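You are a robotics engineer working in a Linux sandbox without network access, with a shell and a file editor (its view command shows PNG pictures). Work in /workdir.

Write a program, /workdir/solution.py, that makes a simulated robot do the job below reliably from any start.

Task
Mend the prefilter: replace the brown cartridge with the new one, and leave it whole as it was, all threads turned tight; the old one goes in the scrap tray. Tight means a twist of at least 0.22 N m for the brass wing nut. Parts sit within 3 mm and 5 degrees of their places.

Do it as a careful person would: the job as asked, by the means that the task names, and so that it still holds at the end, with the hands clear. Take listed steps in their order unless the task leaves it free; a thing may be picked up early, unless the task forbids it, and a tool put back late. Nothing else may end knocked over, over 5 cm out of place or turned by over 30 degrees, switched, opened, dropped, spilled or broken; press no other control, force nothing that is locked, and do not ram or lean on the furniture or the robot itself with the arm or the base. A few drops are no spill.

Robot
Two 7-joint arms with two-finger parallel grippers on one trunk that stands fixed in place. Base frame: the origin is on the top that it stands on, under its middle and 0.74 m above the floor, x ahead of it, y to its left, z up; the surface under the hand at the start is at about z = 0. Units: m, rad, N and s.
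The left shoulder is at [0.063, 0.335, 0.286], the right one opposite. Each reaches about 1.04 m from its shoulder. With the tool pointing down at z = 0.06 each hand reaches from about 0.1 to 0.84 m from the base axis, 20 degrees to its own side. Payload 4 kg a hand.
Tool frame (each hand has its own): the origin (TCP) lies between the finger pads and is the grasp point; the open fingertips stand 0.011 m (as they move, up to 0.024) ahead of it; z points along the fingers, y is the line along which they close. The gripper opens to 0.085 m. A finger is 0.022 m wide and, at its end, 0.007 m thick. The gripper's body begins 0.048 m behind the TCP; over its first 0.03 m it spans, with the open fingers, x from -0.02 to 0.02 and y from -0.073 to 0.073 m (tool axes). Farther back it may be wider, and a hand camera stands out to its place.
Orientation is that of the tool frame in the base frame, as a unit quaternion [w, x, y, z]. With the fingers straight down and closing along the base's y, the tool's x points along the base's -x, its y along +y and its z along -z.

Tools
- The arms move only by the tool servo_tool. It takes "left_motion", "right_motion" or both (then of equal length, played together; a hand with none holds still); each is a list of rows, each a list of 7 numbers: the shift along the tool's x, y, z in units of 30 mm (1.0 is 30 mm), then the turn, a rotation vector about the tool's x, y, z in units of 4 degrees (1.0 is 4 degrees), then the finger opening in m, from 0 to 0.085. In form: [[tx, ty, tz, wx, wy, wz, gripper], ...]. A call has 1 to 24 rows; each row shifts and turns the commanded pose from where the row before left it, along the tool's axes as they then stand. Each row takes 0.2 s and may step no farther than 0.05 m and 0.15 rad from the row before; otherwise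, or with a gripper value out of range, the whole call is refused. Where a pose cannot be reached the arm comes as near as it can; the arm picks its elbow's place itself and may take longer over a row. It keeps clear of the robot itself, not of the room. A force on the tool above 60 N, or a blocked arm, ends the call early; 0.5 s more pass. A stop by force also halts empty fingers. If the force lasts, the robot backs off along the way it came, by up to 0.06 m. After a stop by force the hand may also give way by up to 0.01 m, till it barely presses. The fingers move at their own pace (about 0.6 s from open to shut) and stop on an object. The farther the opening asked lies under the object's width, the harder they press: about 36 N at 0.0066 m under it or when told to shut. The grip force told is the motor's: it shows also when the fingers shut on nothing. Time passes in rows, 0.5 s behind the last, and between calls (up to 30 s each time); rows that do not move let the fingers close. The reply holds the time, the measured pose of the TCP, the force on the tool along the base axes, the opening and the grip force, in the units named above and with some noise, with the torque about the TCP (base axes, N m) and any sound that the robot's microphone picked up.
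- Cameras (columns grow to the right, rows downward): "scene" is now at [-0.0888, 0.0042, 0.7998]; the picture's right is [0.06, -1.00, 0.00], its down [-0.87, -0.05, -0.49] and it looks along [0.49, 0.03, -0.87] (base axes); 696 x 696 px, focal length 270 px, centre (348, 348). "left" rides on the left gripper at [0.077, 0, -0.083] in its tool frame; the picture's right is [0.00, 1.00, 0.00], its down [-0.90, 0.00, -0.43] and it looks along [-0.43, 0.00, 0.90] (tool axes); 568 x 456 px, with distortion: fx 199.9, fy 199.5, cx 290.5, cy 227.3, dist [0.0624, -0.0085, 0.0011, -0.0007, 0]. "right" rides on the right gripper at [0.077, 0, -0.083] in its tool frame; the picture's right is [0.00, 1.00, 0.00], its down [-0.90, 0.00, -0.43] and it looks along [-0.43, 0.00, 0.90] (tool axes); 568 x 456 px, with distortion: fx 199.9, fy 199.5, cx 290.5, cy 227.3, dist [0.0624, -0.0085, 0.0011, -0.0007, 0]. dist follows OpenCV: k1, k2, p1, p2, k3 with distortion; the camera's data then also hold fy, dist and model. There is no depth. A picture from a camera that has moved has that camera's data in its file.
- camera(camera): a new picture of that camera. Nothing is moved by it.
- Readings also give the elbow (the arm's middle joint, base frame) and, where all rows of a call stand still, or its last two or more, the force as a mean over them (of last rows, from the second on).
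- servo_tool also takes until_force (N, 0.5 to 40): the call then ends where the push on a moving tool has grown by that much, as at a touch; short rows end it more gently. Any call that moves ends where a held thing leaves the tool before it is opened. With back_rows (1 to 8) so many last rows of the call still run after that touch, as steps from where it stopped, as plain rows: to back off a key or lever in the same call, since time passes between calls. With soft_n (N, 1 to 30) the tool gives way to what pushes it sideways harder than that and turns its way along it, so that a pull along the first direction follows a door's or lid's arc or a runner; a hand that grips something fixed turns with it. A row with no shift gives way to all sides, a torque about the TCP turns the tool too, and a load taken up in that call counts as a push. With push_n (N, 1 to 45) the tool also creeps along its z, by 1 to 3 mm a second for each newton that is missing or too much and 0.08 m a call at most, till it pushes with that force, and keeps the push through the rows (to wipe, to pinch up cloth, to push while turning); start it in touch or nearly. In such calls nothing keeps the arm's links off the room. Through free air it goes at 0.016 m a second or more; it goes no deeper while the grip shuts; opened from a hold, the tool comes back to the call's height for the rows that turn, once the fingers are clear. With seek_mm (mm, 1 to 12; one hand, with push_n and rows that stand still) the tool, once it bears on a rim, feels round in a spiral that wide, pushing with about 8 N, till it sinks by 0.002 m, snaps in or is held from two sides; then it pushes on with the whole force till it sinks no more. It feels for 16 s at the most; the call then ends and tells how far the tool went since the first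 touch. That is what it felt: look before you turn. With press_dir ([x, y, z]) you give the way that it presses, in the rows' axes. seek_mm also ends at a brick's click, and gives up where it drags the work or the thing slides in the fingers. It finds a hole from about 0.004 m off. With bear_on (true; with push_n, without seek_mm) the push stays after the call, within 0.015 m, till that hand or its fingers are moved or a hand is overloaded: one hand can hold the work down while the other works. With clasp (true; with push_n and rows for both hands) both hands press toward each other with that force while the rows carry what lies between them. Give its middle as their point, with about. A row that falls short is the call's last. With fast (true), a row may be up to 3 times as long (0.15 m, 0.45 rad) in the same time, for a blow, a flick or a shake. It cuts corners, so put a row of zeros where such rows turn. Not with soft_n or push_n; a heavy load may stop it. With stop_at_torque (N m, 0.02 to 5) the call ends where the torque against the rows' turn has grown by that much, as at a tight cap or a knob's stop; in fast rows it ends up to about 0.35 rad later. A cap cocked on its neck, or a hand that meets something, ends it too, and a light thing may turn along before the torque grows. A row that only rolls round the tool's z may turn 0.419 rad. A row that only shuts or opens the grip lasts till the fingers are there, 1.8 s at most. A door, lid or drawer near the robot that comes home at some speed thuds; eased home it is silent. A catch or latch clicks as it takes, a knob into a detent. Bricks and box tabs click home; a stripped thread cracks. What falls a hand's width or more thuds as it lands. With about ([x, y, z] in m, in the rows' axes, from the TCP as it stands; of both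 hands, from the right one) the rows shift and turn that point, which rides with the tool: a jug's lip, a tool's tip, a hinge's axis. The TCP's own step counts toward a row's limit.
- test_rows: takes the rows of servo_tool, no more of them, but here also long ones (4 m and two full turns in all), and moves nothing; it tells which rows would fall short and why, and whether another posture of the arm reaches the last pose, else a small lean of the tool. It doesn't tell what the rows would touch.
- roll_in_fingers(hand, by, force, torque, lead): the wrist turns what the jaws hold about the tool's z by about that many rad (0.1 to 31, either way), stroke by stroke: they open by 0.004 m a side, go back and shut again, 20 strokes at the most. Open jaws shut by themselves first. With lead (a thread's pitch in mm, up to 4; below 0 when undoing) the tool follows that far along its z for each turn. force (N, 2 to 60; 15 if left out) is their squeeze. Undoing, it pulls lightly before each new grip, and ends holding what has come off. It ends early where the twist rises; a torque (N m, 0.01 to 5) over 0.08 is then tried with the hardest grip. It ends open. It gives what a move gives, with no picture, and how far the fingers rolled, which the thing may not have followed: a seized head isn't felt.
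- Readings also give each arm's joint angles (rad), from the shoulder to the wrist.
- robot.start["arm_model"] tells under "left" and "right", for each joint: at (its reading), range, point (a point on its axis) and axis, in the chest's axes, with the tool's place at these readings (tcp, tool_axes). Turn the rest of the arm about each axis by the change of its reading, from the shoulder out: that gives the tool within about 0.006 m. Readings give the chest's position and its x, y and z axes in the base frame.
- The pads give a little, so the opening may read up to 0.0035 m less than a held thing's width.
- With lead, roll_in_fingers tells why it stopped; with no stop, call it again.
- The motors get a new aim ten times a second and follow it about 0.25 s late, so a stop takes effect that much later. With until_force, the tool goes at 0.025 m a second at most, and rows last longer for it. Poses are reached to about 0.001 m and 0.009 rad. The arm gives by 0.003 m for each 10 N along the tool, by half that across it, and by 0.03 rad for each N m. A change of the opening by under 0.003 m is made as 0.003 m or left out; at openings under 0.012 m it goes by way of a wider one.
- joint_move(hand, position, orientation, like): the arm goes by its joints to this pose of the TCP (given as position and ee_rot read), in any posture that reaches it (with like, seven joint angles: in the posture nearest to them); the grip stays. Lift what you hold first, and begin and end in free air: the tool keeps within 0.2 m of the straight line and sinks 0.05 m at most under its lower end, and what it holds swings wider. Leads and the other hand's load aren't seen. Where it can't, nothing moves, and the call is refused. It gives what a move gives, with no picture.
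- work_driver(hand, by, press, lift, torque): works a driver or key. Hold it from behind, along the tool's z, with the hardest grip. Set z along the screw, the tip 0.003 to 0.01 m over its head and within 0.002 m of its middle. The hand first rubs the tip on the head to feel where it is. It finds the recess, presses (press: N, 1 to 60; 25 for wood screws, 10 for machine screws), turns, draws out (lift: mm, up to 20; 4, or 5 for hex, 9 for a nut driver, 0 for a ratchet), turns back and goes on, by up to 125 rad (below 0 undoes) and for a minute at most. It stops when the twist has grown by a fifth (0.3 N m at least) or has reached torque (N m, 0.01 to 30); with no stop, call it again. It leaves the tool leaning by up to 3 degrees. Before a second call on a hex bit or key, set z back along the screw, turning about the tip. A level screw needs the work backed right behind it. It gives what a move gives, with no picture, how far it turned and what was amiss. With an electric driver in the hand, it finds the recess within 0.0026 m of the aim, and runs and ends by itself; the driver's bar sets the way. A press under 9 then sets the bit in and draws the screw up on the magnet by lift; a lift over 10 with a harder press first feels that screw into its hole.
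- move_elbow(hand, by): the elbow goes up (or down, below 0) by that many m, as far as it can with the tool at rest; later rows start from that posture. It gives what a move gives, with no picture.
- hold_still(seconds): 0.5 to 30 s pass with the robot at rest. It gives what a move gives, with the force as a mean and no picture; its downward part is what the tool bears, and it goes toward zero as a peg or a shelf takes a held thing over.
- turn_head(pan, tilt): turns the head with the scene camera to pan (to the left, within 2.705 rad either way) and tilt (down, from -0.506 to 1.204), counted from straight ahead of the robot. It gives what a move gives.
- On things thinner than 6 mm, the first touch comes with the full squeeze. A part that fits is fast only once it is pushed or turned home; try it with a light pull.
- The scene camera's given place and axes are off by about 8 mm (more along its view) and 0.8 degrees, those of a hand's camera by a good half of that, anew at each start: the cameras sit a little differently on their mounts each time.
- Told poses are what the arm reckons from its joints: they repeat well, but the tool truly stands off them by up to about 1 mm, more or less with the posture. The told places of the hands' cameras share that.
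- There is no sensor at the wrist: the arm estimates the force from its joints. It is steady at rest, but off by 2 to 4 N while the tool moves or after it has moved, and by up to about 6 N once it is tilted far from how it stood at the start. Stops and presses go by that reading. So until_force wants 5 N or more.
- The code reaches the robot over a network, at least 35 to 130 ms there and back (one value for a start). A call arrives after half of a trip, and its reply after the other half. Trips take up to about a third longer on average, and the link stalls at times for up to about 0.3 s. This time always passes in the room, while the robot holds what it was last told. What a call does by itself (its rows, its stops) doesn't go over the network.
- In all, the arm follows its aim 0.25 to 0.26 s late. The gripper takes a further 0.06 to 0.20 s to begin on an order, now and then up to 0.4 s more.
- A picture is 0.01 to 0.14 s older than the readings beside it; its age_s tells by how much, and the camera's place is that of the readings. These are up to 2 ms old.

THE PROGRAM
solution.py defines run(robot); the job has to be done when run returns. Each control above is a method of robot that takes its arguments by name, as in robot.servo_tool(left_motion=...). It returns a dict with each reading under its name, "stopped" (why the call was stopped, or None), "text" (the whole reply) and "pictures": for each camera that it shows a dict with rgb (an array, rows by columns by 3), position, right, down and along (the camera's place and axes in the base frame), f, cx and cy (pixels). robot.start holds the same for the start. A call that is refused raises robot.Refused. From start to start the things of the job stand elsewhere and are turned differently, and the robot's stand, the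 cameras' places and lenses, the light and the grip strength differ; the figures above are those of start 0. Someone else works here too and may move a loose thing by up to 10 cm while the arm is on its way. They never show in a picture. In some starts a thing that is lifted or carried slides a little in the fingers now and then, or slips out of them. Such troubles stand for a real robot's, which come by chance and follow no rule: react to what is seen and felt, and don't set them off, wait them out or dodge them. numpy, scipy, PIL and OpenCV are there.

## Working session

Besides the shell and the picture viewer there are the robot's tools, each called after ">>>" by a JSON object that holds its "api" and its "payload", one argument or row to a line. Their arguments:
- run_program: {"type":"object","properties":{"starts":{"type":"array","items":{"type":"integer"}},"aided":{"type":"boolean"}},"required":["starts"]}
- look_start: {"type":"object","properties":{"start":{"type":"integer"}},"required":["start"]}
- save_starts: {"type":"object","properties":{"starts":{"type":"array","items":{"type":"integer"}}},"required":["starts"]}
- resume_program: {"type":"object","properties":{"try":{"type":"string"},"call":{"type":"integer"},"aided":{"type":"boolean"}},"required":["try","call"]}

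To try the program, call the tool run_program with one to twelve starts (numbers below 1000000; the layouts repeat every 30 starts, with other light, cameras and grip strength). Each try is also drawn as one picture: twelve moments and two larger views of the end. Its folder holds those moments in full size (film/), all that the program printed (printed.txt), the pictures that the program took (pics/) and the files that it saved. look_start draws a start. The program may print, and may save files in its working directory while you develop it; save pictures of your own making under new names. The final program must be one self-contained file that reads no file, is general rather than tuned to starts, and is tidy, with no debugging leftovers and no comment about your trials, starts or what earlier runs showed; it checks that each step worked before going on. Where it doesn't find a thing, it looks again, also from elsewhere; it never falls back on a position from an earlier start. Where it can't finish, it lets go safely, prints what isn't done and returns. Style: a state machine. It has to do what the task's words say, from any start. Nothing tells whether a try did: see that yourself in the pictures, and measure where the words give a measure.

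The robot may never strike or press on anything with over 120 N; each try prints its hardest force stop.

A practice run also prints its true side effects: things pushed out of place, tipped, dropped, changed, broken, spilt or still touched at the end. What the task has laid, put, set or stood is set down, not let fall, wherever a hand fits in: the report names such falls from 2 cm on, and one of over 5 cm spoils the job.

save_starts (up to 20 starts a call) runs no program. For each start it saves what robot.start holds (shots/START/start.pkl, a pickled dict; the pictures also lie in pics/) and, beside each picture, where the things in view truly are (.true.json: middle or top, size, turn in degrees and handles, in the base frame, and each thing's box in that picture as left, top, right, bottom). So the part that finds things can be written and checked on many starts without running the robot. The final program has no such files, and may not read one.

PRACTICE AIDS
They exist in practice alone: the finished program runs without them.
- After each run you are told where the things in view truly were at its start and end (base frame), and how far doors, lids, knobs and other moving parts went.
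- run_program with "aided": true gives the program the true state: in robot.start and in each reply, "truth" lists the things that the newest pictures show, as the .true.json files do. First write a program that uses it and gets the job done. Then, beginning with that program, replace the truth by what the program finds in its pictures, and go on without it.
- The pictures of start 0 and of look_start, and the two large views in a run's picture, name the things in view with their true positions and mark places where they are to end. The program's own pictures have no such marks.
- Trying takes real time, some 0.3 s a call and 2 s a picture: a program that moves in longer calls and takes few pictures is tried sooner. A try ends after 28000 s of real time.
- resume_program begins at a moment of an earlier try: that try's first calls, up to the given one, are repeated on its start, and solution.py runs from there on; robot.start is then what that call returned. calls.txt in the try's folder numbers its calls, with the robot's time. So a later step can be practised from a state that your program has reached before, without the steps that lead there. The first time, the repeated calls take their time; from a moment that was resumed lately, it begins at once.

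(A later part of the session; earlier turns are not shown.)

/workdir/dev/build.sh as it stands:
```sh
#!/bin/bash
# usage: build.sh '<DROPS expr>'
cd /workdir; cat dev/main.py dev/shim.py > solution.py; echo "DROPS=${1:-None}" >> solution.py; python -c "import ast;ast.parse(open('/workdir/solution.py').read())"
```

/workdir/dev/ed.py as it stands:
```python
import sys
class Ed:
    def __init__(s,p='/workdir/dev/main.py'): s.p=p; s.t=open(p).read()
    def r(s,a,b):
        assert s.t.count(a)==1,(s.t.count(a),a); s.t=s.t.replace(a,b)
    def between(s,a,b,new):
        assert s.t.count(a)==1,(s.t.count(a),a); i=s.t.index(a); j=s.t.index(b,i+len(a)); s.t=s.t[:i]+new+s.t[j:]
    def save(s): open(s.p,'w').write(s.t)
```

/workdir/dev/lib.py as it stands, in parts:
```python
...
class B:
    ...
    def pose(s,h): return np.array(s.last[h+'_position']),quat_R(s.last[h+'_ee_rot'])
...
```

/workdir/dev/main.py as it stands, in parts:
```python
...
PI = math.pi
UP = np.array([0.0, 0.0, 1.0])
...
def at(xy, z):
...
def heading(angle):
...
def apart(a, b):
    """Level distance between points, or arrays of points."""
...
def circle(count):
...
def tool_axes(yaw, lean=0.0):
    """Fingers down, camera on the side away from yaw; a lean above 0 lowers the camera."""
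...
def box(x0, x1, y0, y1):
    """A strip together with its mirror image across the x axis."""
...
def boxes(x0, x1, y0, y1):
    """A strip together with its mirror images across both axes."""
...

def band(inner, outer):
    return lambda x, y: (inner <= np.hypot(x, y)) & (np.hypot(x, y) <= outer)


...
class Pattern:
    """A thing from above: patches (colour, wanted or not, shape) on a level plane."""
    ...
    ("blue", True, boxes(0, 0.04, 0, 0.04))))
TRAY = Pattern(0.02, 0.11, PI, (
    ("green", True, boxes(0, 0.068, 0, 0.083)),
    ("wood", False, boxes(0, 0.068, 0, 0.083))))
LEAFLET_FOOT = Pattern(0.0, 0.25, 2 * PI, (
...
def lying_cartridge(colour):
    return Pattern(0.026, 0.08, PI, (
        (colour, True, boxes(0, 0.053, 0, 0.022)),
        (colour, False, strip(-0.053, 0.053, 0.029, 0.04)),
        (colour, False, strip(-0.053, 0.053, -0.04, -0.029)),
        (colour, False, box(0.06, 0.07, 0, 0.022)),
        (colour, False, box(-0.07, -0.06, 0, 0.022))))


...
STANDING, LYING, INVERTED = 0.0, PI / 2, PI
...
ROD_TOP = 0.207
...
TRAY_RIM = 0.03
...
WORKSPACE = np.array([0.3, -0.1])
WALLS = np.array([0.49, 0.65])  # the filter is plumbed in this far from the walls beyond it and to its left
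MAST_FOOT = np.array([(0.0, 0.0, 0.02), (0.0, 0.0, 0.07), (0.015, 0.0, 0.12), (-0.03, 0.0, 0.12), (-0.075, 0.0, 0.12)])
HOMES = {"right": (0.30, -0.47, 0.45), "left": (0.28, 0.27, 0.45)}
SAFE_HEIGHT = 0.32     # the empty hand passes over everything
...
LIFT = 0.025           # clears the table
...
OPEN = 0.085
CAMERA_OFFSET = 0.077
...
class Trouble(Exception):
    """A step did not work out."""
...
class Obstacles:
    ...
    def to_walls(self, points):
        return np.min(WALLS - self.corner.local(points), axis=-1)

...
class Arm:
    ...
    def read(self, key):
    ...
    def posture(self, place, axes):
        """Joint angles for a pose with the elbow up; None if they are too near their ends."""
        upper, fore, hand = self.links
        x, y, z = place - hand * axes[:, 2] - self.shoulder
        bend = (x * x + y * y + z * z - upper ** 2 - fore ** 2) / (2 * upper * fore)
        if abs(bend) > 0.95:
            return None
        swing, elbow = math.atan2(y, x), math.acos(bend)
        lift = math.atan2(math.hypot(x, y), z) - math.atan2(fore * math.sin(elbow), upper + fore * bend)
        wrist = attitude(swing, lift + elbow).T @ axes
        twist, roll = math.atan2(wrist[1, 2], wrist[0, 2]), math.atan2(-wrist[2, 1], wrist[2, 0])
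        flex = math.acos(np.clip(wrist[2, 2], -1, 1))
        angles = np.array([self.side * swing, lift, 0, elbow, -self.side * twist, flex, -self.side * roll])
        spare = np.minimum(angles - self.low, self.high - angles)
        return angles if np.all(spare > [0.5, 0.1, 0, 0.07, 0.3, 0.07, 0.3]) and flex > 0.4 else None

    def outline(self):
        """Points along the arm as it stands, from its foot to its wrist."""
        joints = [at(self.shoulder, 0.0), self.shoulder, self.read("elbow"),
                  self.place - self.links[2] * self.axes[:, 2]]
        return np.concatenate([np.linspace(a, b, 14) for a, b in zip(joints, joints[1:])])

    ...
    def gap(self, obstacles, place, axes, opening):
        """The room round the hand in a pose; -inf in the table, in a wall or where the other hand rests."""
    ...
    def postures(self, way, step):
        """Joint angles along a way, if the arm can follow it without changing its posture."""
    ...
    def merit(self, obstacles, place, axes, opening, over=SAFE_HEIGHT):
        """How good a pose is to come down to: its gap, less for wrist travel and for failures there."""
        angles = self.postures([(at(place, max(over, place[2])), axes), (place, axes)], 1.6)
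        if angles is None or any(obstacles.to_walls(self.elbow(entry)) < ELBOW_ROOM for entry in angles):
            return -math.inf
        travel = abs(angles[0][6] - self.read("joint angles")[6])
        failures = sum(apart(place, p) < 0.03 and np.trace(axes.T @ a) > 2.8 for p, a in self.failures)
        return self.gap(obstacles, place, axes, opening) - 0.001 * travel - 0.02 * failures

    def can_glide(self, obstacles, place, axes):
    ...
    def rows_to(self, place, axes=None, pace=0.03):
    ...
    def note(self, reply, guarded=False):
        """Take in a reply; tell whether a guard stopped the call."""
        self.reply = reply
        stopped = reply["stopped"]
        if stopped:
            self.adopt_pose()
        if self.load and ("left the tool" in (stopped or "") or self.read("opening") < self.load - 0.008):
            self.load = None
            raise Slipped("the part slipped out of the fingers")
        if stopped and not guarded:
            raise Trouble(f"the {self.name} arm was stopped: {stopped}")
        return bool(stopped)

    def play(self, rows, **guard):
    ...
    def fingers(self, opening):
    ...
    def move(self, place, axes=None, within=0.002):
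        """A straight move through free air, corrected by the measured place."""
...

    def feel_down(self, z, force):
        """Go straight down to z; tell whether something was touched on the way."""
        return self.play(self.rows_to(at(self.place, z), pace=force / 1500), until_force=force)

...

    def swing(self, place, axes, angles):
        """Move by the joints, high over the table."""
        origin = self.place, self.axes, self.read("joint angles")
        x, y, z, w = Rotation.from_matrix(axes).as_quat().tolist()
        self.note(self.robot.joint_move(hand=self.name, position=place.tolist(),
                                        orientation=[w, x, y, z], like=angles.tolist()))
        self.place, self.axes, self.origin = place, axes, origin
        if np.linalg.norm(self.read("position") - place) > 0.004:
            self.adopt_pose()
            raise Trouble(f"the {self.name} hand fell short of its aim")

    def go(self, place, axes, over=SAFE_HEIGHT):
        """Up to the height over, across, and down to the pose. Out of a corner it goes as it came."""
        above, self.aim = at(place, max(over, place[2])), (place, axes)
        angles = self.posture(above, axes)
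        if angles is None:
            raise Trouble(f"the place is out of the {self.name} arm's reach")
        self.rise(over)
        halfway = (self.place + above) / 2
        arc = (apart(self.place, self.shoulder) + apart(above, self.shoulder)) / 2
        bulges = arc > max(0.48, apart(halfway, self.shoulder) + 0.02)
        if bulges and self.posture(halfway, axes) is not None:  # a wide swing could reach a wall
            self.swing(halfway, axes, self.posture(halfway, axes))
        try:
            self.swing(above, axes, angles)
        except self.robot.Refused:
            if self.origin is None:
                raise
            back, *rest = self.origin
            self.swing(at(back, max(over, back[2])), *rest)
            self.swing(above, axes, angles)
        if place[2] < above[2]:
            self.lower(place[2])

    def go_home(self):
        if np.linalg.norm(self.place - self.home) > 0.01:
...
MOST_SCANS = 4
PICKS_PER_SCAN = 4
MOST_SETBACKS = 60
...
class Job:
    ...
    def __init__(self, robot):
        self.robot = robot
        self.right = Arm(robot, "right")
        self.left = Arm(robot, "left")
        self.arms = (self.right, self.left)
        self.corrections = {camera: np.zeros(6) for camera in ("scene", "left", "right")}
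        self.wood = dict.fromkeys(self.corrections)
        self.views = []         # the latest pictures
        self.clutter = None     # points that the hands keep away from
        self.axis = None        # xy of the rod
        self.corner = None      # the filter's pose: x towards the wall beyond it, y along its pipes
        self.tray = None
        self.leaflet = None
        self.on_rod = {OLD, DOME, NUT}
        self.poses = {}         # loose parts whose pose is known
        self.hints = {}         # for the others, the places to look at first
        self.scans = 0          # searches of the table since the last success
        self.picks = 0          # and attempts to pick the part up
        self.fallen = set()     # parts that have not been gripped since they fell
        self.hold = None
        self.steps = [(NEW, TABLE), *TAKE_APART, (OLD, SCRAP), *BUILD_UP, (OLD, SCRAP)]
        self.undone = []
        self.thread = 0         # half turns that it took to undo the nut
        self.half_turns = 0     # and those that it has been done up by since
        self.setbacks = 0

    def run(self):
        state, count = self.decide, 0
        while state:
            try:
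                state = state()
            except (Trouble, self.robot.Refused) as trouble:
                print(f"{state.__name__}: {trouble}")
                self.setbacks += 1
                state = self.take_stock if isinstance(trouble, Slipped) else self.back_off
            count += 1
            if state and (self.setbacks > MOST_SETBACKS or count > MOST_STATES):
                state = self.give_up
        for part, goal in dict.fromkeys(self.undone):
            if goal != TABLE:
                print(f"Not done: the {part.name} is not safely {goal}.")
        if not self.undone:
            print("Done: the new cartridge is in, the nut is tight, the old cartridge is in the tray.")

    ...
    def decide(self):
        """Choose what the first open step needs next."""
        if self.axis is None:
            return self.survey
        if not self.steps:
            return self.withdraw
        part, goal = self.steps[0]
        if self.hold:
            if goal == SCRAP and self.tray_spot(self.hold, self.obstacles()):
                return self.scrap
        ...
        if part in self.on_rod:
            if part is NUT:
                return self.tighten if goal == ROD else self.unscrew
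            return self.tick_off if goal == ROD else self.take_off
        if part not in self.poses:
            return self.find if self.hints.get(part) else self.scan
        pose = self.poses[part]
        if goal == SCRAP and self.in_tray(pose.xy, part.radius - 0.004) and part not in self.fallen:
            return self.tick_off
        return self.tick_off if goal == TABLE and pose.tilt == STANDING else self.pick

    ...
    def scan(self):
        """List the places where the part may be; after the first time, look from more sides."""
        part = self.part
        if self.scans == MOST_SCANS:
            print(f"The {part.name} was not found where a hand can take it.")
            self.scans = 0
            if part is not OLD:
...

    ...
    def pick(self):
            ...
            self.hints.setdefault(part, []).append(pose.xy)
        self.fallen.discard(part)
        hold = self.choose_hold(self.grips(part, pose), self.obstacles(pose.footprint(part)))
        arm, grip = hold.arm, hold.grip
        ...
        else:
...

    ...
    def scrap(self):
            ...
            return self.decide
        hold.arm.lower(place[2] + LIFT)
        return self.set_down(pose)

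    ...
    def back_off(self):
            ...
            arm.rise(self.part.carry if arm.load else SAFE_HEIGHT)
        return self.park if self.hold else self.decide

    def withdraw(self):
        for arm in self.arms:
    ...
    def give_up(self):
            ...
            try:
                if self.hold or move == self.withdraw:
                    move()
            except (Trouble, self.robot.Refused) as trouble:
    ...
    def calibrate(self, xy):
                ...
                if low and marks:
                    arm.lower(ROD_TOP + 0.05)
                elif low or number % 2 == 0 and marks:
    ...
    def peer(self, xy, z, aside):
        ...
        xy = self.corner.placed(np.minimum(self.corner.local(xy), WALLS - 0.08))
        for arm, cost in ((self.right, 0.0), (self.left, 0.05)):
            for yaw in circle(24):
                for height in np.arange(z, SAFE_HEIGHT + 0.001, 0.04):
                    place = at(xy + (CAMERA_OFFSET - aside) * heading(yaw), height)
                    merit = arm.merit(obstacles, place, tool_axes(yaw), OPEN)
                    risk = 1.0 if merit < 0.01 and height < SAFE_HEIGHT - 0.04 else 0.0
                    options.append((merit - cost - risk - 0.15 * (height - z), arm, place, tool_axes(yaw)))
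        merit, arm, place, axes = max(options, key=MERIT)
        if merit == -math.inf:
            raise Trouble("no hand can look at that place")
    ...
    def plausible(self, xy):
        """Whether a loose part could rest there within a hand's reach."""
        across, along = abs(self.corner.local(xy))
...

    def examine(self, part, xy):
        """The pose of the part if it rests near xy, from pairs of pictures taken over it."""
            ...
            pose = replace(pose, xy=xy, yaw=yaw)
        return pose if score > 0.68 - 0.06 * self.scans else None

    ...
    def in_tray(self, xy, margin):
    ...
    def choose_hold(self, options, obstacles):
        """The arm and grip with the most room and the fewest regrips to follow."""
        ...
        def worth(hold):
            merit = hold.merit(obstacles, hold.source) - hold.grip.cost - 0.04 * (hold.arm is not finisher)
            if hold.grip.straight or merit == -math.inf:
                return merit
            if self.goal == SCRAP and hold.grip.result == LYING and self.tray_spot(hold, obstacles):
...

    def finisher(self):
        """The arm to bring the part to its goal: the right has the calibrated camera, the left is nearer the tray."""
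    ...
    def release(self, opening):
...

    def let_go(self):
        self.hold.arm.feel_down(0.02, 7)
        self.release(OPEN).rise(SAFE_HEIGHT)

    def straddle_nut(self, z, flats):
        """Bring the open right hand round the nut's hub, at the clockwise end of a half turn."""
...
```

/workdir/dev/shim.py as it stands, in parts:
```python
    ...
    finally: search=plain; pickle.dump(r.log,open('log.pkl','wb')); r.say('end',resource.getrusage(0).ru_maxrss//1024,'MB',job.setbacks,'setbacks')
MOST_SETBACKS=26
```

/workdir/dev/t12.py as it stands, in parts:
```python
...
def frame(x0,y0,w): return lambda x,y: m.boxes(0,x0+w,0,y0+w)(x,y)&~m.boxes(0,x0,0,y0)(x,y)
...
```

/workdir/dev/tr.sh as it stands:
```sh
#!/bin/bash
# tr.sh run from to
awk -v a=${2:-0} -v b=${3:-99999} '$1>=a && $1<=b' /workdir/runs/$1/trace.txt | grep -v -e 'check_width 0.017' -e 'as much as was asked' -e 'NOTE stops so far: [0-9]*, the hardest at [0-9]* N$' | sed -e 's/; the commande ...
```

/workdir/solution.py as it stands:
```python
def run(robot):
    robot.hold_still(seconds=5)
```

```bash
cd /workdir/dev; cp main.py main_v4.py; cat > x.py <<'E'
from ed import Ed
e=Ed()
e.r('''def band(inner, outer):''','''def frame(x, y, width):
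    """The border round a rectangle with the given half sides."""
    outer, inner = boxes(0, x + width, 0, y + width), boxes(0, x, 0, y)
    return lambda *point: outer(*point) & ~inner(*point)


def band(inner, outer):''')
e.r('''TRAY = Pattern(0.02, 0.11, PI, (
    ("green", True, boxes(0, 0.068, 0, 0.083)),
    ("wood", False, boxes(0, 0.068, 0, 0.083))))''','''TRAY = Pattern(0.025, 0.11, PI, (
    ("green", True, frame(0.053, 0.068, 0.016)),
    ("wood", False, frame(0.053, 0.068, 0.016)),
    ("green", False, frame(0.074, 0.089, 0.012))))''')
e.r('''        (colour, True, boxes(0, 0.053, 0, 0.022)),''','''        (colour, True, boxes(0, 0.057, 0, 0.022)),''')
e.r('''        (colour, False, box(0.06, 0.07, 0, 0.022)),
        (colour, False, box(-0.07, -0.06, 0, 0.022))))''','''        (colour, False, box(0.064, 0.077, 0, 0.022)),
        (colour, False, box(-0.077, -0.064, 0, 0.022))))''')
e.r('''WALLS = np.array([0.49, 0.65])  # the filter is plumbed in this far from the walls beyond it and to its left
''','''WALLS = np.array([0.49, 0.65])  # the filter is fixed in the middle of the table, this far from two walls
''')
e.r('''        return np.min(WALLS - self.corner.local(points), axis=-1)''','''        return np.min(WALLS - self.corner.local(points), axis=-1)''')
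e.r('''        if abs(bend) > 0.95:''','''        if abs(bend) > 0.93:''')
e.r('''    def outline(self):
        """Points along the arm''','''    def drawn_in(self, place, axes):
        """A place brought as much nearer to the shoulder as the arm's length demands."""
        wrist = place - self.links[2] * axes[:, 2] - self.shoulder
        most = math.sqrt(max((0.97 * sum(self.links[:2])) ** 2 - wrist[2] ** 2, 0.01))
        return place - at(wrist, 0.0) * (1 - most / max(most, math.hypot(*wrist[:2])))

    def outline(self):
        """Points along the arm''')
e.r('''        angles = self.postures([(at(place, max(over, place[2])), axes), (place, axes)], 1.6)
''','''        above = self.drawn_in(at(place, max(over, place[2])), axes)
        angles = self.postures([(above, axes), (place, axes)], 1.6)
''')
e.r('''        return self.gap(obstacles, place, axes, opening) - 0.001 * travel - 0.02 * failures
''','''        return self.gap(obstacles, place, axes, opening) - 0.001 * travel - 0.02 * failures - 0.2 * apart(above, place)
''')
e.r('''        if self.load and ("left the tool" in (stopped or "") or self.read("opening") < self.load - 0.008):''','''        if self.load and ("left the tool" in (stopped or "") or self.read("opening") < 0.004):''')
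e.between('''    def feel_down(self, z, force):''','''    def swing(self, place''','''    def feel(self, place, force):
        """Go straight to a place; tell whether something was touched on the way."""
        return self.play(self.rows_to(place, pace=force / 1500), until_force=force)

    def feel_down(self, z, force):
        return self.feel(at(self.place, z), force)

    def lower(self, place):
        """Go down to a place where nothing should be in the way."""
        if self.feel(place, 14) or np.linalg.norm(self.read("position") - place) > 0.004:
            raise Trouble(f"the {self.name} hand was held up on its way down")

    def rise(self, z):
        """Up to z, slowly at first in case the hand is in touch with something."""
        if self.place[2] < z - 0.002:
            clear, higher, top = (self.drawn_in(at(self.place, min(z, self.place[2] + step)), self.axes)
                                  for step in (0.012, 0.06, z))
            self.play(self.rows_to(clear, pace=0.004) + self.rows_to(higher))
            self.move(top)

''')
e.r('''        above, self.aim = at(place, max(over, place[2])), (place, axes)
''','''        above, self.aim = self.drawn_in(at(place, max(over, place[2])), axes), (place, axes)
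''')
e.r('''            self.swing(at(back, max(over, back[2])), *rest)
''','''            self.swing(self.drawn_in(at(back, max(over, back[2])), rest[0]), *rest)
''')
e.r('''            self.lower(place[2])

    def go_home''','''            self.lower(place)

    def go_home''')
e.r('''        hold.arm.lower(place[2] + LIFT)''','''        hold.arm.lower(place + LIFT * UP)''')
e.r('''                    arm.lower(ROD_TOP + 0.05)''','''                    arm.lower(at(place, ROD_TOP + 0.05))''')
e.r('''        self.picks = 0          # and attempts to pick the part up
''','''        self.tries = 0          # and attempts to pick the part up, or to put it down
''')
e.t=e.t.replace('self.picks','self.tries')
e.r('PICKS_PER_SCAN = 4','MOST_TRIES = 4')
e.r('self.tries % PICKS_PER_SCAN:  # should this fail, other likely places come first','self.tries % MOST_TRIES:  # should this fail, other likely places come first, and then a new scan')
e.r('''        self.fallen = set()     # parts that have not been gripped since they fell
''','''        self.fallen = set()     # parts that are more likely to lie than to stand
''')
e.r('''                self.setbacks += 1
                state = self.take_stock if isinstance(trouble, Slipped) else self.back_off
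''','''                self.setbacks += 1
                state = self.back_off
                if isinstance(trouble, Slipped):
                    self.hold, state = None, self.take_stock
''')
e.r('''        part = self.part
        self.hold = None
        for arm in self.arms:
            arm.fingers(OPEN)''','''        part = self.part
        for arm in self.arms:
            arm.fingers(OPEN)''')
e.r(''' and part not in self.fallen:
            return self.tick_off''',''':
            return self.tick_off''')
e.r('''        self.fallen.discard(part)
        hold = self.choose_hold(self.grips''','''        hold = self.choose_hold(self.grips''')
e.r('''        return self.park if self.hold else self.decide

''','''        if not self.hold:
            return self.decide
        self.tries += 1
        return self.park if self.tries < MOST_TRIES else self.let_go

    def let_go(self):
        """Lower a part that can't be placed as planned till it touches, wherever that is."""
        arm = self.hold.arm
        arm.feel_down(0.02, 7)
        self.hints[self.part] = [arm.place[:2]]
        self.release(OPEN).rise(SAFE_HEIGHT)
        return self.decide

''')
e.r('''    def let_go(self):
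        self.hold.arm.feel_down(0.02, 7)
        self.release(OPEN).rise(SAFE_HEIGHT)

''','')
e.r('''                if self.hold or move == self.withdraw:
                    move()''','''                if move == self.withdraw or self.hold and self.hold.arm.load:
                    move()''')
e.between('''        for arm, cost in ((self.right, 0.0), (self.left, 0.05)):''','''        merit, arm, place, axes = max(options''','''        for arm, cost in ((self.right, 0.0), (self.left, 0.05)):
            for yaw in circle(24):
                for height in np.arange(z, SAFE_HEIGHT + 0.001, 0.04):
                    best, axes = at(xy + (CAMERA_OFFSET - aside) * heading(yaw), height), tool_axes(yaw)
                    place = arm.drawn_in(best, axes)
                    merit = arm.merit(obstacles, place, axes, OPEN)
                    risk = 1.0 if merit < 0.01 and height < SAFE_HEIGHT - 0.04 else 0.0
                    options.append((merit - cost - risk - 0.15 * (height - z) - apart(place, best), arm, place, axes))
''')
e.between('''        """Whether a loose part could rest there''','''    def examine(self''','''        """Whether a loose part could rest there, on the table and within a hand's reach."""
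        local = abs(self.corner.local(xy))
        on_filter = np.all(local < 0.04) or np.all(local < [0.014, 0.125])
        by_mast = apart(xy, MAST_FOOT[0]) < 0.06 or xy[0] < 0 and abs(xy[1]) < 0.1
        in_reach = 0.06 < min(apart(xy, arm.shoulder) for arm in self.arms) < 0.8
        return np.all(local < WALLS - 0.02) and in_reach and not on_filter and not by_mast

''')
e.r('''        return pose if score > 0.68 - 0.06 * self.scans else None''','''        return pose if score > (0.5 if pose.tilt == LYING else 0.7) - 0.05 * self.scans else None''')
e.r('''            merit = hold.merit(obstacles, hold.source) - hold.grip.cost - 0.04 * (hold.arm is not finisher)
''','''            merit = hold.merit(obstacles, hold.source) - hold.grip.cost
            merit -= 0.04 * (hold.arm is not finisher) + 0.1 * self.pinches_tray(hold.grip)
''')
e.r('''    def finisher(self):''','''    def pinches_tray(self, grip):
        """Whether the tray's rim may get between the fingers."""
        tips = [grip.place + side * grip.opening / 2 * grip.axes[:, 1] for side in (-1, 1)]
        return (grip.place[2] < TRAY_RIM + 0.025 and any(self.in_tray(tip, -0.008) for tip in tips)
                and not all(self.in_tray(tip, 0.008) for tip in tips))

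    def finisher(self):''')
e.save()
E
python x.py; python unused.py; awk 'length>120' main.py; grep -n 'self.load\|\.load' main.py
```

```text
[]
search {'score'}
566:        self.load = None    # width of what the fingers carry
649:        return bool(self.postures(way, 0.5)) and all(self.gap(obstacles, *pose, self.load) > 0.01 for pose in way)
680:        if self.load and ("left the tool" in (stopped or "") or self.read("opening") < 0.004):
681:            self.load = None
695:        self.load = None
1095:            if not arm.load and not arm.opening:
1097:            arm.rise(self.part.carry if arm.load else SAFE_HEIGHT)
1119:                if move == self.withdraw or self.hold and self.hold.arm.load:
1130:        gap = next((0.0 if arm.load else arm.opening for arm in self.arms if arm.name == camera), None)
1413:        self.hold, arm.load = hold, hold.grip.width
```

```bash
cd /workdir/dev; sed -i 's/for step in (0.012, 0.06, z))/for step in (0.012, 0.06, math.inf))/' main.py; sed -i 's/^MOST_SETBACKS=26/MOST_SETBACKS=36/' shim.py; ./build.sh "lambda rng:{int(rng.choice([2,3,3,4,5,6]))}"
```

```text
(no output)
```

>>> {"api": "run_program", "payload": {
  "starts": [56,58,59,54,61,64,66,69],
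  "aided": true
}}

```text
start 56: the program ran to its end; ended at 1909 s after 772 calls; force stops 0; side effects: none; picture: runs/035_start56/film.png
truly, at the start (base frame, m): cartridge middle [0.212, -0.235, 0.055], turned -46.0 degrees; clear filter dome middle [0.36, -0.1, 0.119], turned -90.0 degrees; brass wing nut middle [0.36, -0.1, 0.204], turned -90.0 degrees; brown cartridge middle [0.36, -0.1, 0.108], turned -90.0 degrees; scrap top [0.34, 0.19, 0.004], turned -90.0 degrees; leaflet middle [0.658, -0.14, 0.133], turned -101.0 degrees
truly, at the end (base frame, m): cartridge middle [0.359, -0.1, 0.108], turned -101.0 degrees; clear filter dome middle [0.639, -0.749, 0.029], turned 90.0 degrees; brass wing nut middle [0.41, -0.46, 0.012], turned 31.0 degrees; brown cartridge middle [0.34, 0.185, 0.059], turned -59.0 degrees; scrap top [0.34, 0.19, 0.004], turned -90.0 degrees
take_off: the part slipped out of the fingers
take_off: the fingers closed to 0.000 m, not on the dome
park: the part slipped out of the fingers
pick: the dome is not where it was
The dome was not found where a hand can take it.
Not done: the dome is not safely on the filter.
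Not done: the wing nut is not safely on the filter.
Not done: the brown cartridge is not safely in the scrap tray.

start 58: the program ran to its end; ended at 1103 s after 430 calls; force stops 0; side effects: none; picture: runs/035_start58/film.png
truly, at the start (base frame, m): cartridge middle [0.476, -0.225, 0.055], turned -86.0 degrees; clear filter dome middle [0.36, -0.1, 0.119], turned -90.0 degrees; brass wing nut middle [0.36, -0.1, 0.204], turned -90.0 degrees; brown cartridge middle [0.36, -0.1, 0.108], turned -90.0 degrees; scrap top [0.34, 0.19, 0.004], turned -90.0 degrees; scrap tray middle [0.34, 0.19, 0.015], turned -90.0 degrees; food tin middle [0.12, -0.08, 0.053], turned -97.0 degrees
truly, at the end (base frame, m): cartridge middle [0.36, -0.099, 0.108], turned -56.0 degrees; clear filter dome middle [0.36, -0.099, 0.119], turned 53.0 degrees; brass wing nut middle [0.36, -0.1, 0.204], turned 176.0 degrees; brown cartridge middle [0.357, 0.195, 0.059], turned -62.0 degrees; scrap top [0.351, 0.191, 0.004], turned -94.0 degrees
mount: the part slipped out of the fingers
The nut took a twist of 0.96 N m.
Done: the new cartridge is in, the nut is tight, the old cartridge is in the tray.

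start 59: the program ran to its end; ended at 644 s after 263 calls; force stops 0; side effects: wf old was dropped, not set down; picture: runs/035_start59/film.png
truly, at the start (base frame, m): cartridge middle [0.418, -0.236, 0.055], turned 83.0 degrees; clear filter dome middle [0.36, -0.1, 0.119], turned -90.0 degrees; brass wing nut middle [0.36, -0.1, 0.204], turned -90.0 degrees; brown cartridge middle [0.36, -0.1, 0.108], turned -90.0 degrees; scrap top [0.34, 0.19, 0.004], turned -90.0 degrees; scrap tray middle [0.34, 0.19, 0.015], turned -90.0 degrees; leaflet middle [0.659, -0.175, 0.133], turned -85.0 degrees
truly, at the end (base frame, m): cartridge middle [0.36, -0.099, 0.108], turned 113.0 degrees; clear filter dome middle [0.36, -0.1, 0.119], turned -128.0 degrees; brass wing nut middle [0.36, -0.1, 0.203], turned 60.0 degrees; brown cartridge middle [0.331, 0.21, 0.029], turned -29.0 degrees; scrap top [0.343, 0.191, 0.004], turned -91.0 degrees
scrap: the part slipped out of the fingers
The nut took a twist of 0.89 N m.
Done: the new cartridge is in, the nut is tight, the old cartridge is in the tray.

start 54: the program ran to its end; ended at 948 s after 409 calls; force stops 0; side effects: none; picture: runs/035_start54/film.png
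truly, at the start (base frame, m): cartridge middle [0.339, -0.19, 0.055], turned 101.0 degrees; clear filter dome middle [0.36, 0.0, 0.119], turned -90.0 degrees; brass wing nut middle [0.36, 0.0, 0.204], turned -90.0 degrees; brown cartridge middle [0.36, 0.0, 0.108], turned -90.0 degrees; scrap top [0.34, 0.29, 0.004], turned -90.0 degrees
truly, at the end (base frame, m): cartridge middle [0.359, 0.001, 0.108], turned 115.0 degrees; clear filter dome middle [0.36, 0.0, 0.119], turned -145.0 degrees; brass wing nut middle [0.36, 0.0, 0.204], turned 100.0 degrees; brown cartridge middle [0.346, 0.295, 0.059], turned -60.0 degrees; scrap top [0.34, 0.29, 0.004], turned -90.0 degrees; scrap tray middle [0.34, 0.29, 0.015], turned -90.0 degrees
park: the part slipped out of the fingers
pick: the dome is not where it was
mount: the part slipped out of the fingers
The nut took a twist of 0.92 N m.
Done: the new cartridge is in, the nut is tight, the old cartridge is in the tray.

start 61: the program ran to its end; ended at 1285 s after 489 calls; force stops 0; side effects: none; picture: runs/035_start61/film.png
truly, at the start (base frame, m): cartridge middle [0.551, -0.221, 0.055], turned -23.0 degrees; clear filter dome middle [0.255, -0.028, 0.119], turned -45.0 degrees; brass wing nut middle [0.255, -0.028, 0.204], turned -45.0 degrees; brown cartridge middle [0.255, -0.028, 0.108], turned -45.0 degrees; scrap top [0.035, 0.163, 0.004], turned -45.0 degrees; leaflet middle [0.493, 0.147, 0.133], turned -57.0 degrees; food tin middle [0.071, -0.184, 0.053], turned -52.0 degrees
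truly, at the end (base frame, m): cartridge middle [0.254, -0.028, 0.108], turned 38.0 degrees; clear filter dome middle [0.254, -0.028, 0.119], turned -60.0 degrees; brass wing nut middle [0.489, -0.473, 0.012], turned 57.0 degrees; brown cartridge middle [0.064, 0.146, 0.059], turned -30.0 degrees; scrap top [0.035, 0.163, 0.004], turned -45.0 degrees; leaflet middle [0.494, 0.147, 0.133], turned -57.0 degrees
mount: the part slipped out of the fingers
pick: the wing nut is not where it was
The wing nut was not found where a hand can take it.
Not done: the wing nut is not safely on the filter.
Not done: the brown cartridge is not safely in the scrap tray.

start 64: the program ran to its end; ended at 1326 s after 527 calls; force stops 0; side effects: none; picture: runs/035_start64/film.png
truly, at the start (base frame, m): cartridge middle [0.297, -0.366, 0.055], turned 118.0 degrees; clear filter dome middle [0.21, -0.2, 0.119], turned -90.0 degrees; brass wing nut middle [0.21, -0.2, 0.204], turned -90.0 degrees; brown cartridge middle [0.21, -0.2, 0.108], turned -90.0 degrees; scrap top [0.19, 0.09, 0.004], turned -90.0 degrees; leaflet middle [0.445, -0.077, 0.133], turned -105.0 degrees
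truly, at the end (base frame, m): cartridge middle [0.209, -0.201, 0.108], turned 160.0 degrees; clear filter dome middle [0.209, -0.2, 0.119], turned -80.0 degrees; brass wing nut middle [0.21, -0.2, 0.204], turned 157.0 degrees; brown cartridge middle [0.182, 0.066, 0.029], turned 0.0 degrees; scrap top [0.19, 0.09, 0.004], turned -90.0 degrees
scrap: the part slipped out of the fingers
pick: the wing nut is not where it was
mount: the part slipped out of the fingers
pick: the fingers did not get down beside the wing nut
The nut took a twist of 0.68 N m.
Done: the new cartridge is in, the nut is tight, the old cartridge is in the tray.

start 66: the program ran to its end; ended at 1188 s after 405 calls; force stops 0; side effects: wf old was dropped, not set down; picture: runs/035_start66/film.png
truly, at the start (base frame, m): cartridge middle [0.295, -0.23, 0.055], turned -41.0 degrees; clear filter dome middle [0.219, 0.007, 0.119], turned -45.0 degrees; brass wing nut middle [0.219, 0.007, 0.204], turned -45.0 degrees; brown cartridge middle [0.219, 0.007, 0.108], turned -45.0 degrees; scrap top [0.0, 0.198, 0.004], turned -45.0 degrees; leaflet middle [0.469, 0.117, 0.133], turned -36.0 degrees
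truly, at the end (base frame, m): cartridge middle [0.219, 0.007, 0.108], turned 4.0 degrees; clear filter dome middle [0.219, 0.007, 0.119], turned -29.0 degrees; brass wing nut middle [0.219, 0.007, 0.204], turned 115.0 degrees; brown cartridge middle [-0.192, 0.053, 0.025], turned 114.0 degrees; scrap top [0.0, 0.198, 0.004], turned -45.0 degrees; leaflet middle [0.469, 0.117, 0.133], turned -36.0 degrees
scrap: the part slipped out of the fingers
find: it found no way there; nothing moved
The brown cartridge was not found where a hand can take it.
The nut took a twist of 1.01 N m.
Not done: the brown cartridge is not safely in the scrap tray.

start 69: the program ran to its end; ended at 918 s after 372 calls; force stops 0; side effects: none; picture: runs/035_start69/film.png
truly, at the start (base frame, m): cartridge middle [0.273, -0.455, 0.055], turned -156.0 degrees; clear filter dome middle [0.26, -0.2, 0.119], turned -90.0 degrees; brass wing nut middle [0.26, -0.2, 0.204], turned -90.0 degrees; brown cartridge middle [0.26, -0.2, 0.108], turned -90.0 degrees; scrap top [0.24, 0.09, 0.004], turned -90.0 degrees; leaflet middle [0.514, -0.252, 0.133], turned -79.0 degrees; scrap tray middle [0.24, 0.09, 0.015], turned -90.0 degrees
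truly, at the end (base frame, m): cartridge middle [0.26, -0.2, 0.108], turned 74.0 degrees; clear filter dome middle [0.26, -0.199, 0.119], turned -38.0 degrees; brass wing nut middle [0.26, -0.2, 0.204], turned 74.0 degrees; brown cartridge middle [0.24, 0.096, 0.059], turned -61.0 degrees; scrap top [0.24, 0.09, 0.004], turned -90.0 degrees
park: the part slipped out of the fingers
pick: the new cartridge is not where it was
The nut took a twist of 0.98 N m.
Done: the new cartridge is in, the nut is tight, the old cartridge is in the tray.
```

```bash
cd /workdir; dev/tr.sh 035_start61 600 1300 200 | grep -v -e tray_spot | head -60
```

```text
 604.0 search fits z0.012 n2 0.24@0.492,-0.470 0.00@0.490,-0.292 0.00@0.498,-0.372
 604.0 examine at [ 0.47 -0.38] -> None | true [0.489, -0.473, 0.012] yaw 57.0 tilt 0
 604.0 find wing nut
 607.0 search fits z0.012 n2 0.22@0.491,-0.470 0.00@0.489,-0.294 0.00@0.489,-0.370
 607.0 examine at [ 0.469 -0.38 ] -> None | true [0.489, -0.473, 0.012] yaw 57.0 tilt 0
 607.0 scan wing nut
 621.9 search fits z0.012 n4 0.54@0.504,-0.460 0.52@0.072,0.152 0.41@0.748,-0.428
 621.9 candidates [[0.504, -0.46], [0.072, 0.152]] | true [0.489, -0.473, 0.012] yaw 57.0 tilt 0
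 621.9 find wing nut
 632.5 search fits z0.012 n2 0.21@0.490,-0.470 0.00@0.626,-0.428 0.00@0.618,-0.534
 632.5 examine at [ 0.504 -0.46 ] -> None | true [0.489, -0.473, 0.012] yaw 57.0 tilt 0
 632.5 find wing nut
 640.5 search fits z0.012 n2 0.18@0.044,0.168 0.18@0.086,0.126 0.17@0.112,0.188
 640.5 examine at [0.072 0.152] -> None | true [0.489, -0.473, 0.012] yaw 57.0 tilt 0
 640.5 scan wing nut
 773.9 search fits z0.012 n16 0.54@0.856,-0.324 0.53@0.488,-0.472 0.52@0.076,0.148
 773.9 candidates [[0.488, -0.472], [0.076, 0.148]] | true [0.489, -0.473, 0.012] yaw 57.0 tilt 0
 773.9 find wing nut
 782.6 search fits z0.012 n2 0.33@0.492,-0.468 0.00@0.520,-0.584 0.00@0.620,-0.450
 814.8 search examine_nut z0.016 n1 0.83@0.488,-0.473
 814.8 examine at [ 0.488 -0.472] -> [ 0.4885 -0.473 ] yaw 146 tilt 0 | true [0.489, -0.473, 0.012] yaw 57.0 tilt 0
 814.8 pick wing nut
 814.8 choose_hold right [ 0.488 -0.473 0.026] z [-0. -0. -1.] w 0.0176 o 0.048 result 0.0 merit 0.040
 834.8 TROUBLE Trouble('the wing nut is not where it was') [ 0.488 -0.473 0.071] [0.28 0.27 0.449]
 834.8 back_off wing nut
 838.4 find wing nut
 846.8 search fits z0.012 n2 0.29@0.058,0.166 0.19@0.106,0.110 0.18@0.048,0.116
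 855.3 search examine_nut z0.011 n1 0.03@0.069,0.176
 855.3 examine at [0.076 0.148] -> None | true [0.489, -0.473, 0.012] yaw 57.0 tilt 0
 855.3 find wing nut
 867.1 search fits z0.012 n2 0.26@0.490,-0.469 0.03@0.534,-0.605 0.00@0.624,-0.441
 895.3 examine at [ 0.488 -0.473] -> None | true [0.489, -0.473, 0.012] yaw 57.0 tilt 0
 895.3 scan wing nut
1028.4 search fits z0.012 n16 0.54@0.488,-0.472 0.52@0.076,0.148 0.50@0.852,-0.328
1028.4 candidates [[0.488, -0.472], [0.076, 0.148]] | true [0.489, -0.473, 0.012] yaw 57.0 tilt 0
1028.4 find wing nut
1035.1 search fits z0.012 n2 0.33@0.492,-0.468 0.06@0.544,-0.600 0.00@0.622,-0.446
1063.3 examine at [ 0.488 -0.472] -> None | true [0.489, -0.473, 0.012] yaw 57.0 tilt 0
1063.3 find wing nut
1073.2 search fits z0.012 n2 0.32@0.060,0.166 0.19@0.106,0.108 0.18@0.050,0.114
1083.1 search examine_nut z0.011 n1 0.01@0.061,0.178
1083.1 examine at [0.076 0.148] -> None | true [0.489, -0.473, 0.012] yaw 57.0 tilt 0
1083.1 scan wing nut
1221.3 search fits z0.012 n16 0.53@0.488,-0.472 0.53@0.072,0.148 0.50@0.848,-0.332
1221.3 candidates [[0.488, -0.472], [0.072, 0.148]] | true [0.489, -0.473, 0.012] yaw 57.0 tilt 0
1221.3 find wing nut
1227.9 search fits z0.012 n2 0.30@0.492,-0.468 0.06@0.544,-0.600 0.00@0.620,-0.440
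1256.0 examine at [ 0.488 -0.472] -> None | true [0.489, -0.473, 0.012] yaw 57.0 tilt 0
1256.0 find wing nut
1266.2 search fits z0.012 n2 0.30@0.056,0.164 0.18@0.058,0.110 0.17@0.130,0.134
1274.6 search examine_nut z0.011 n1 0.02@0.064,0.176
1274.6 examine at [0.072 0.148] -> None | true [0.489, -0.473, 0.012] yaw 57.0 tilt 0
1274.6 scan wing nut
1274.6 withdraw wing nut
1285.0 end 323 MB 5 setbacks
```

```bash
cd /workdir; dev/tr.sh 035_start56 200 1950 200 | grep -E 'TROUBLE|DEV|choose_hold|examine at|set_down|NOTE|take_stock z|release' | head -80
```

```text
 225.6 release at [ 0.4103 -0.4598 0.0277]
 228.1 set_down [ 0.41 -0.46] yaw 300 tilt 0 seen [ 0.4102 -0.4596] yaw 300 tilt 0 | true [0.41, -0.46, 0.012] yaw 31.0 tilt 0
 228.1 choose_hold right [ 0.36 -0.1 0.196] z [-0. 0. -1.] w 0.035 o 0.065 result 0.0 merit 0.040
 246.5 NOTE stopped in row 5 (right hand): the held thing left the tool
 246.5 TROUBLE Slipped('the part slipped out of the fingers') [ 0.36 -0.1 0.36] [0.28 0.27 0.45]
 249.9 search take_stock z0.192 n1 0.98@0.356,-0.101
 249.9 choose_hold right [ 0.36 -0.1 0.196] z [-0. 0. -1.] w 0.035 o 0.065 result 0.0 merit 0.040
 260.9 TROUBLE Trouble('the fingers closed to 0.000 m, not on the dome') [ 0.362 -0.098 0.236] [0.28 0.27 0.45]
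 264.7 choose_hold right [ 0.36 -0.1 0.196] z [-0. 0. -1.] w 0.035 o 0.065 result 0.0 merit 0.039
 279.1 DEV DROP dome
 286.1 TROUBLE Slipped('the part slipped out of the fingers') [0.145 0.123 0.387] [0.28 0.27 0.45]
 289.6 search take_stock z0.192 n1 0.00@0.358,-0.096
 317.2 examine at [0.244 0.032] -> [0.244 0.033] yaw 320 tilt 90 | true [0.242, 0.036, 0.039] yaw -130.0 tilt 90
 317.2 choose_hold right [0.244 0.033 0.048] z [ 0. -0. -1.] w 0.075 o 0.085 result 1.6 merit 0.027
 368.8 release at [0.1298 0.1404 0.048 ]
 371.3 set_down [0.13 0.14] yaw 300 tilt 90 seen None | true [0.242, 0.036, 0.039] yaw -130.0 tilt 90
 387.3 examine at [0.13 0.14] -> [0.125 0.137] yaw 300 tilt 90 | true [0.124, 0.141, 0.037] yaw -150.0 tilt 90
 387.3 choose_hold right [0.163 0.071 0.048] z [-0.28 0.49 -0.83] w 0.035 o 0.065 result 0.0 merit 0.034
 438.9 NOTE heard: thud | stopped in row 15 (right hand): the held thing left the tool
 438.9 TROUBLE Slipped('the part slipped out of the fingers') [ 0.565 -0.512 0.254] [0.28 0.27 0.45]
 447.9 search take_stock z0.192 n1 0.00@0.363,-0.098
 503.6 examine at [ 0.504 -0.604] -> [ 0.591 -0.615] yaw 282 tilt 90 | true [0.591, -0.612, 0.039] yaw -167.0 tilt 90
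 503.6 choose_hold right [ 0.591 -0.615 0.048] z [ 0. -0. -1.] w 0.075 o 0.085 result 1.6 merit 0.033
 540.6 NOTE stopped in row 5 (right hand): the held thing left the tool
 540.6 TROUBLE Slipped('the part slipped out of the fingers') [ 0.591 -0.615 0.133] [0.28 0.27 0.45]
 549.3 search take_stock z0.192 n1 0.01@0.358,-0.096
 582.4 examine at [ 0.528 -0.516] -> [ 0.626 -0.52 ] yaw 280 tilt 90 | true [0.625, -0.516, 0.039] yaw -169.0 tilt 90
 582.4 choose_hold right [ 0.626 -0.52 0.048] z [-0. 0. -1.] w 0.075 o 0.085 result 1.6 merit 0.036
 618.5 release at [ 0.626 -0.5202 0.0474]
 621.0 set_down [ 0.626 -0.52 ] yaw 550 tilt 90 seen None | true [0.625, -0.516, 0.039] yaw -169.0 tilt 90
 643.8 examine at [ 0.626 -0.52 ] -> [ 0.628 -0.525] yaw 192 tilt 90 | true [0.632, -0.526, 0.037] yaw 101.0 tilt 90
 643.8 choose_hold right [ 0.554 -0.541 0.048] z [ 0.55 0.12 -0.83] w 0.035 o 0.065 result 0.0 merit 0.038
 678.0 NOTE stopped in row 5 (right hand): the held thing left the tool
 678.0 TROUBLE Slipped('the part slipped out of the fingers') [ 0.555 -0.541 0.134] [0.28 0.27 0.45]
 688.0 search take_stock z0.192 n1 0.00@0.360,-0.096
 726.8 examine at [ 0.472 -0.656] -> None | true [0.639, -0.749, 0.029] yaw 90.0 tilt 90
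 740.8 examine at [ 0.34 -0.212] -> None | true [0.639, -0.749, 0.029] yaw 90.0 tilt 90
 752.1 examine at [0.384 0.012] -> None | true [0.639, -0.749, 0.029] yaw 90.0 tilt 90
 896.9 examine at [ 0.144 -0.06 ] -> None | true [0.639, -0.749, 0.029] yaw 90.0 tilt 90
 905.7 examine at [ 0.476 -0.664] -> None | true [0.639, -0.749, 0.029] yaw 90.0 tilt 90
 921.9 examine at [ 0.296 -0.032] -> None | true [0.639, -0.749, 0.029] yaw 90.0 tilt 90
1063.8 examine at [ 0.148 -0.06 ] -> [ 0.3 -0.094] yaw 0 tilt 0 | true [0.639, -0.749, 0.029] yaw 90.0 tilt 90
1063.8 choose_hold left [ 0.36 -0.1 0.164] z [-0. 0. -1.] w 0.052 o 0.082 result 0.0 merit 0.040
1103.1 release at [0.3403 0.185 0.1156]
1105.4 set_down [0.34 0.185] yaw 30 tilt 0 seen [0.344 0.185] yaw 30 tilt 0 | true [0.34, 0.185, 0.059] yaw -59.0 tilt 0
1105.4 choose_hold right [ 0.212 -0.236 0.111] z [-0. -0.3 -0.96] w 0.052 o 0.082 result 0.0 merit 0.039
1150.9 release at [ 0.2495 -0.54 0.1112]
1153.2 set_down [ 0.25 -0.54] yaw 240 tilt 0 seen None | true [0.212, -0.235, 0.055] yaw -46.0 tilt 0
1160.8 examine at [ 0.25 -0.54] -> [ 0.25 -0.542] yaw 0 tilt 0 | true [0.25, -0.541, 0.055] yaw -166.0 tilt 0
1160.8 choose_hold right [ 0.25 -0.542 0.111] z [-0. 0. -1.] w 0.052 o 0.082 result 0.0 merit 0.040
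1197.3 release at [ 0.3598 -0.0994 0.1647]
1197.3 choose_hold right [ 0.3 -0.094 0.151] z [-0. 0. -1.] w 0.035 o 0.065 result 0.0 merit 0.024
1209.4 TROUBLE Trouble('the dome is not where it was') [ 0.3 -0.094 0.195] [0.28 0.27 0.45]
1237.5 examine at [ 0.476 -0.664] -> None | true [0.639, -0.749, 0.029] yaw 90.0 tilt 90
1251.7 examine at [ 0.296 -0.032] -> None | true [0.639, -0.749, 0.029] yaw 90.0 tilt 90
1255.4 examine at [ 0.3 -0.094] -> None | true [0.639, -0.749, 0.029] yaw 90.0 tilt 90
1294.2 examine at [ 0.472 -0.656] -> None | true [0.639, -0.749, 0.029] yaw 90.0 tilt 90
1310.3 examine at [0.38 0.008] -> None | true [0.639, -0.749, 0.029] yaw 90.0 tilt 90
1321.5 examine at [ 0.34 -0.212] -> None | true [0.639, -0.749, 0.029] yaw 90.0 tilt 90
1480.3 examine at [ 0.476 -0.664] -> None | true [0.639, -0.749, 0.029] yaw 90.0 tilt 90
1496.0 examine at [ 0.144 -0.06 ] -> None | true [0.639, -0.749, 0.029] yaw 90.0 tilt 90
1508.0 examine at [ 0.296 -0.032] -> None | true [0.639, -0.749, 0.029] yaw 90.0 tilt 90
1654.2 examine at [ 0.144 -0.056] -> None | true [0.639, -0.749, 0.029] yaw 90.0 tilt 90
1678.7 examine at [ 0.476 -0.664] -> None | true [0.639, -0.749, 0.029] yaw 90.0 tilt 90
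1693.0 examine at [ 0.296 -0.032] -> None | true [0.639, -0.749, 0.029] yaw 90.0 tilt 90
1840.2 examine at [ 0.144 -0.056] -> [ 0.312 -0.082] yaw 0 tilt 0 | true [0.639, -0.749, 0.029] yaw 90.0 tilt 90
1840.2 choose_hold right [ 0.312 -0.082 0.151] z [ 0. -0. -1.] w 0.035 o 0.065 result 0.0 merit 0.023
1852.6 TROUBLE Trouble('the dome is not where it was') [ 0.312 -0.082 0.195] [0.28 0.27 0.45]
1883.3 examine at [ 0.476 -0.664] -> None | true [0.639, -0.749, 0.029] yaw 90.0 tilt 90
1897.6 examine at [ 0.296 -0.032] -> None | true [0.639, -0.749, 0.029] yaw 90.0 tilt 90
1901.4 examine at [ 0.312 -0.082] -> None | true [0.639, -0.749, 0.029] yaw 90.0 tilt 90
```

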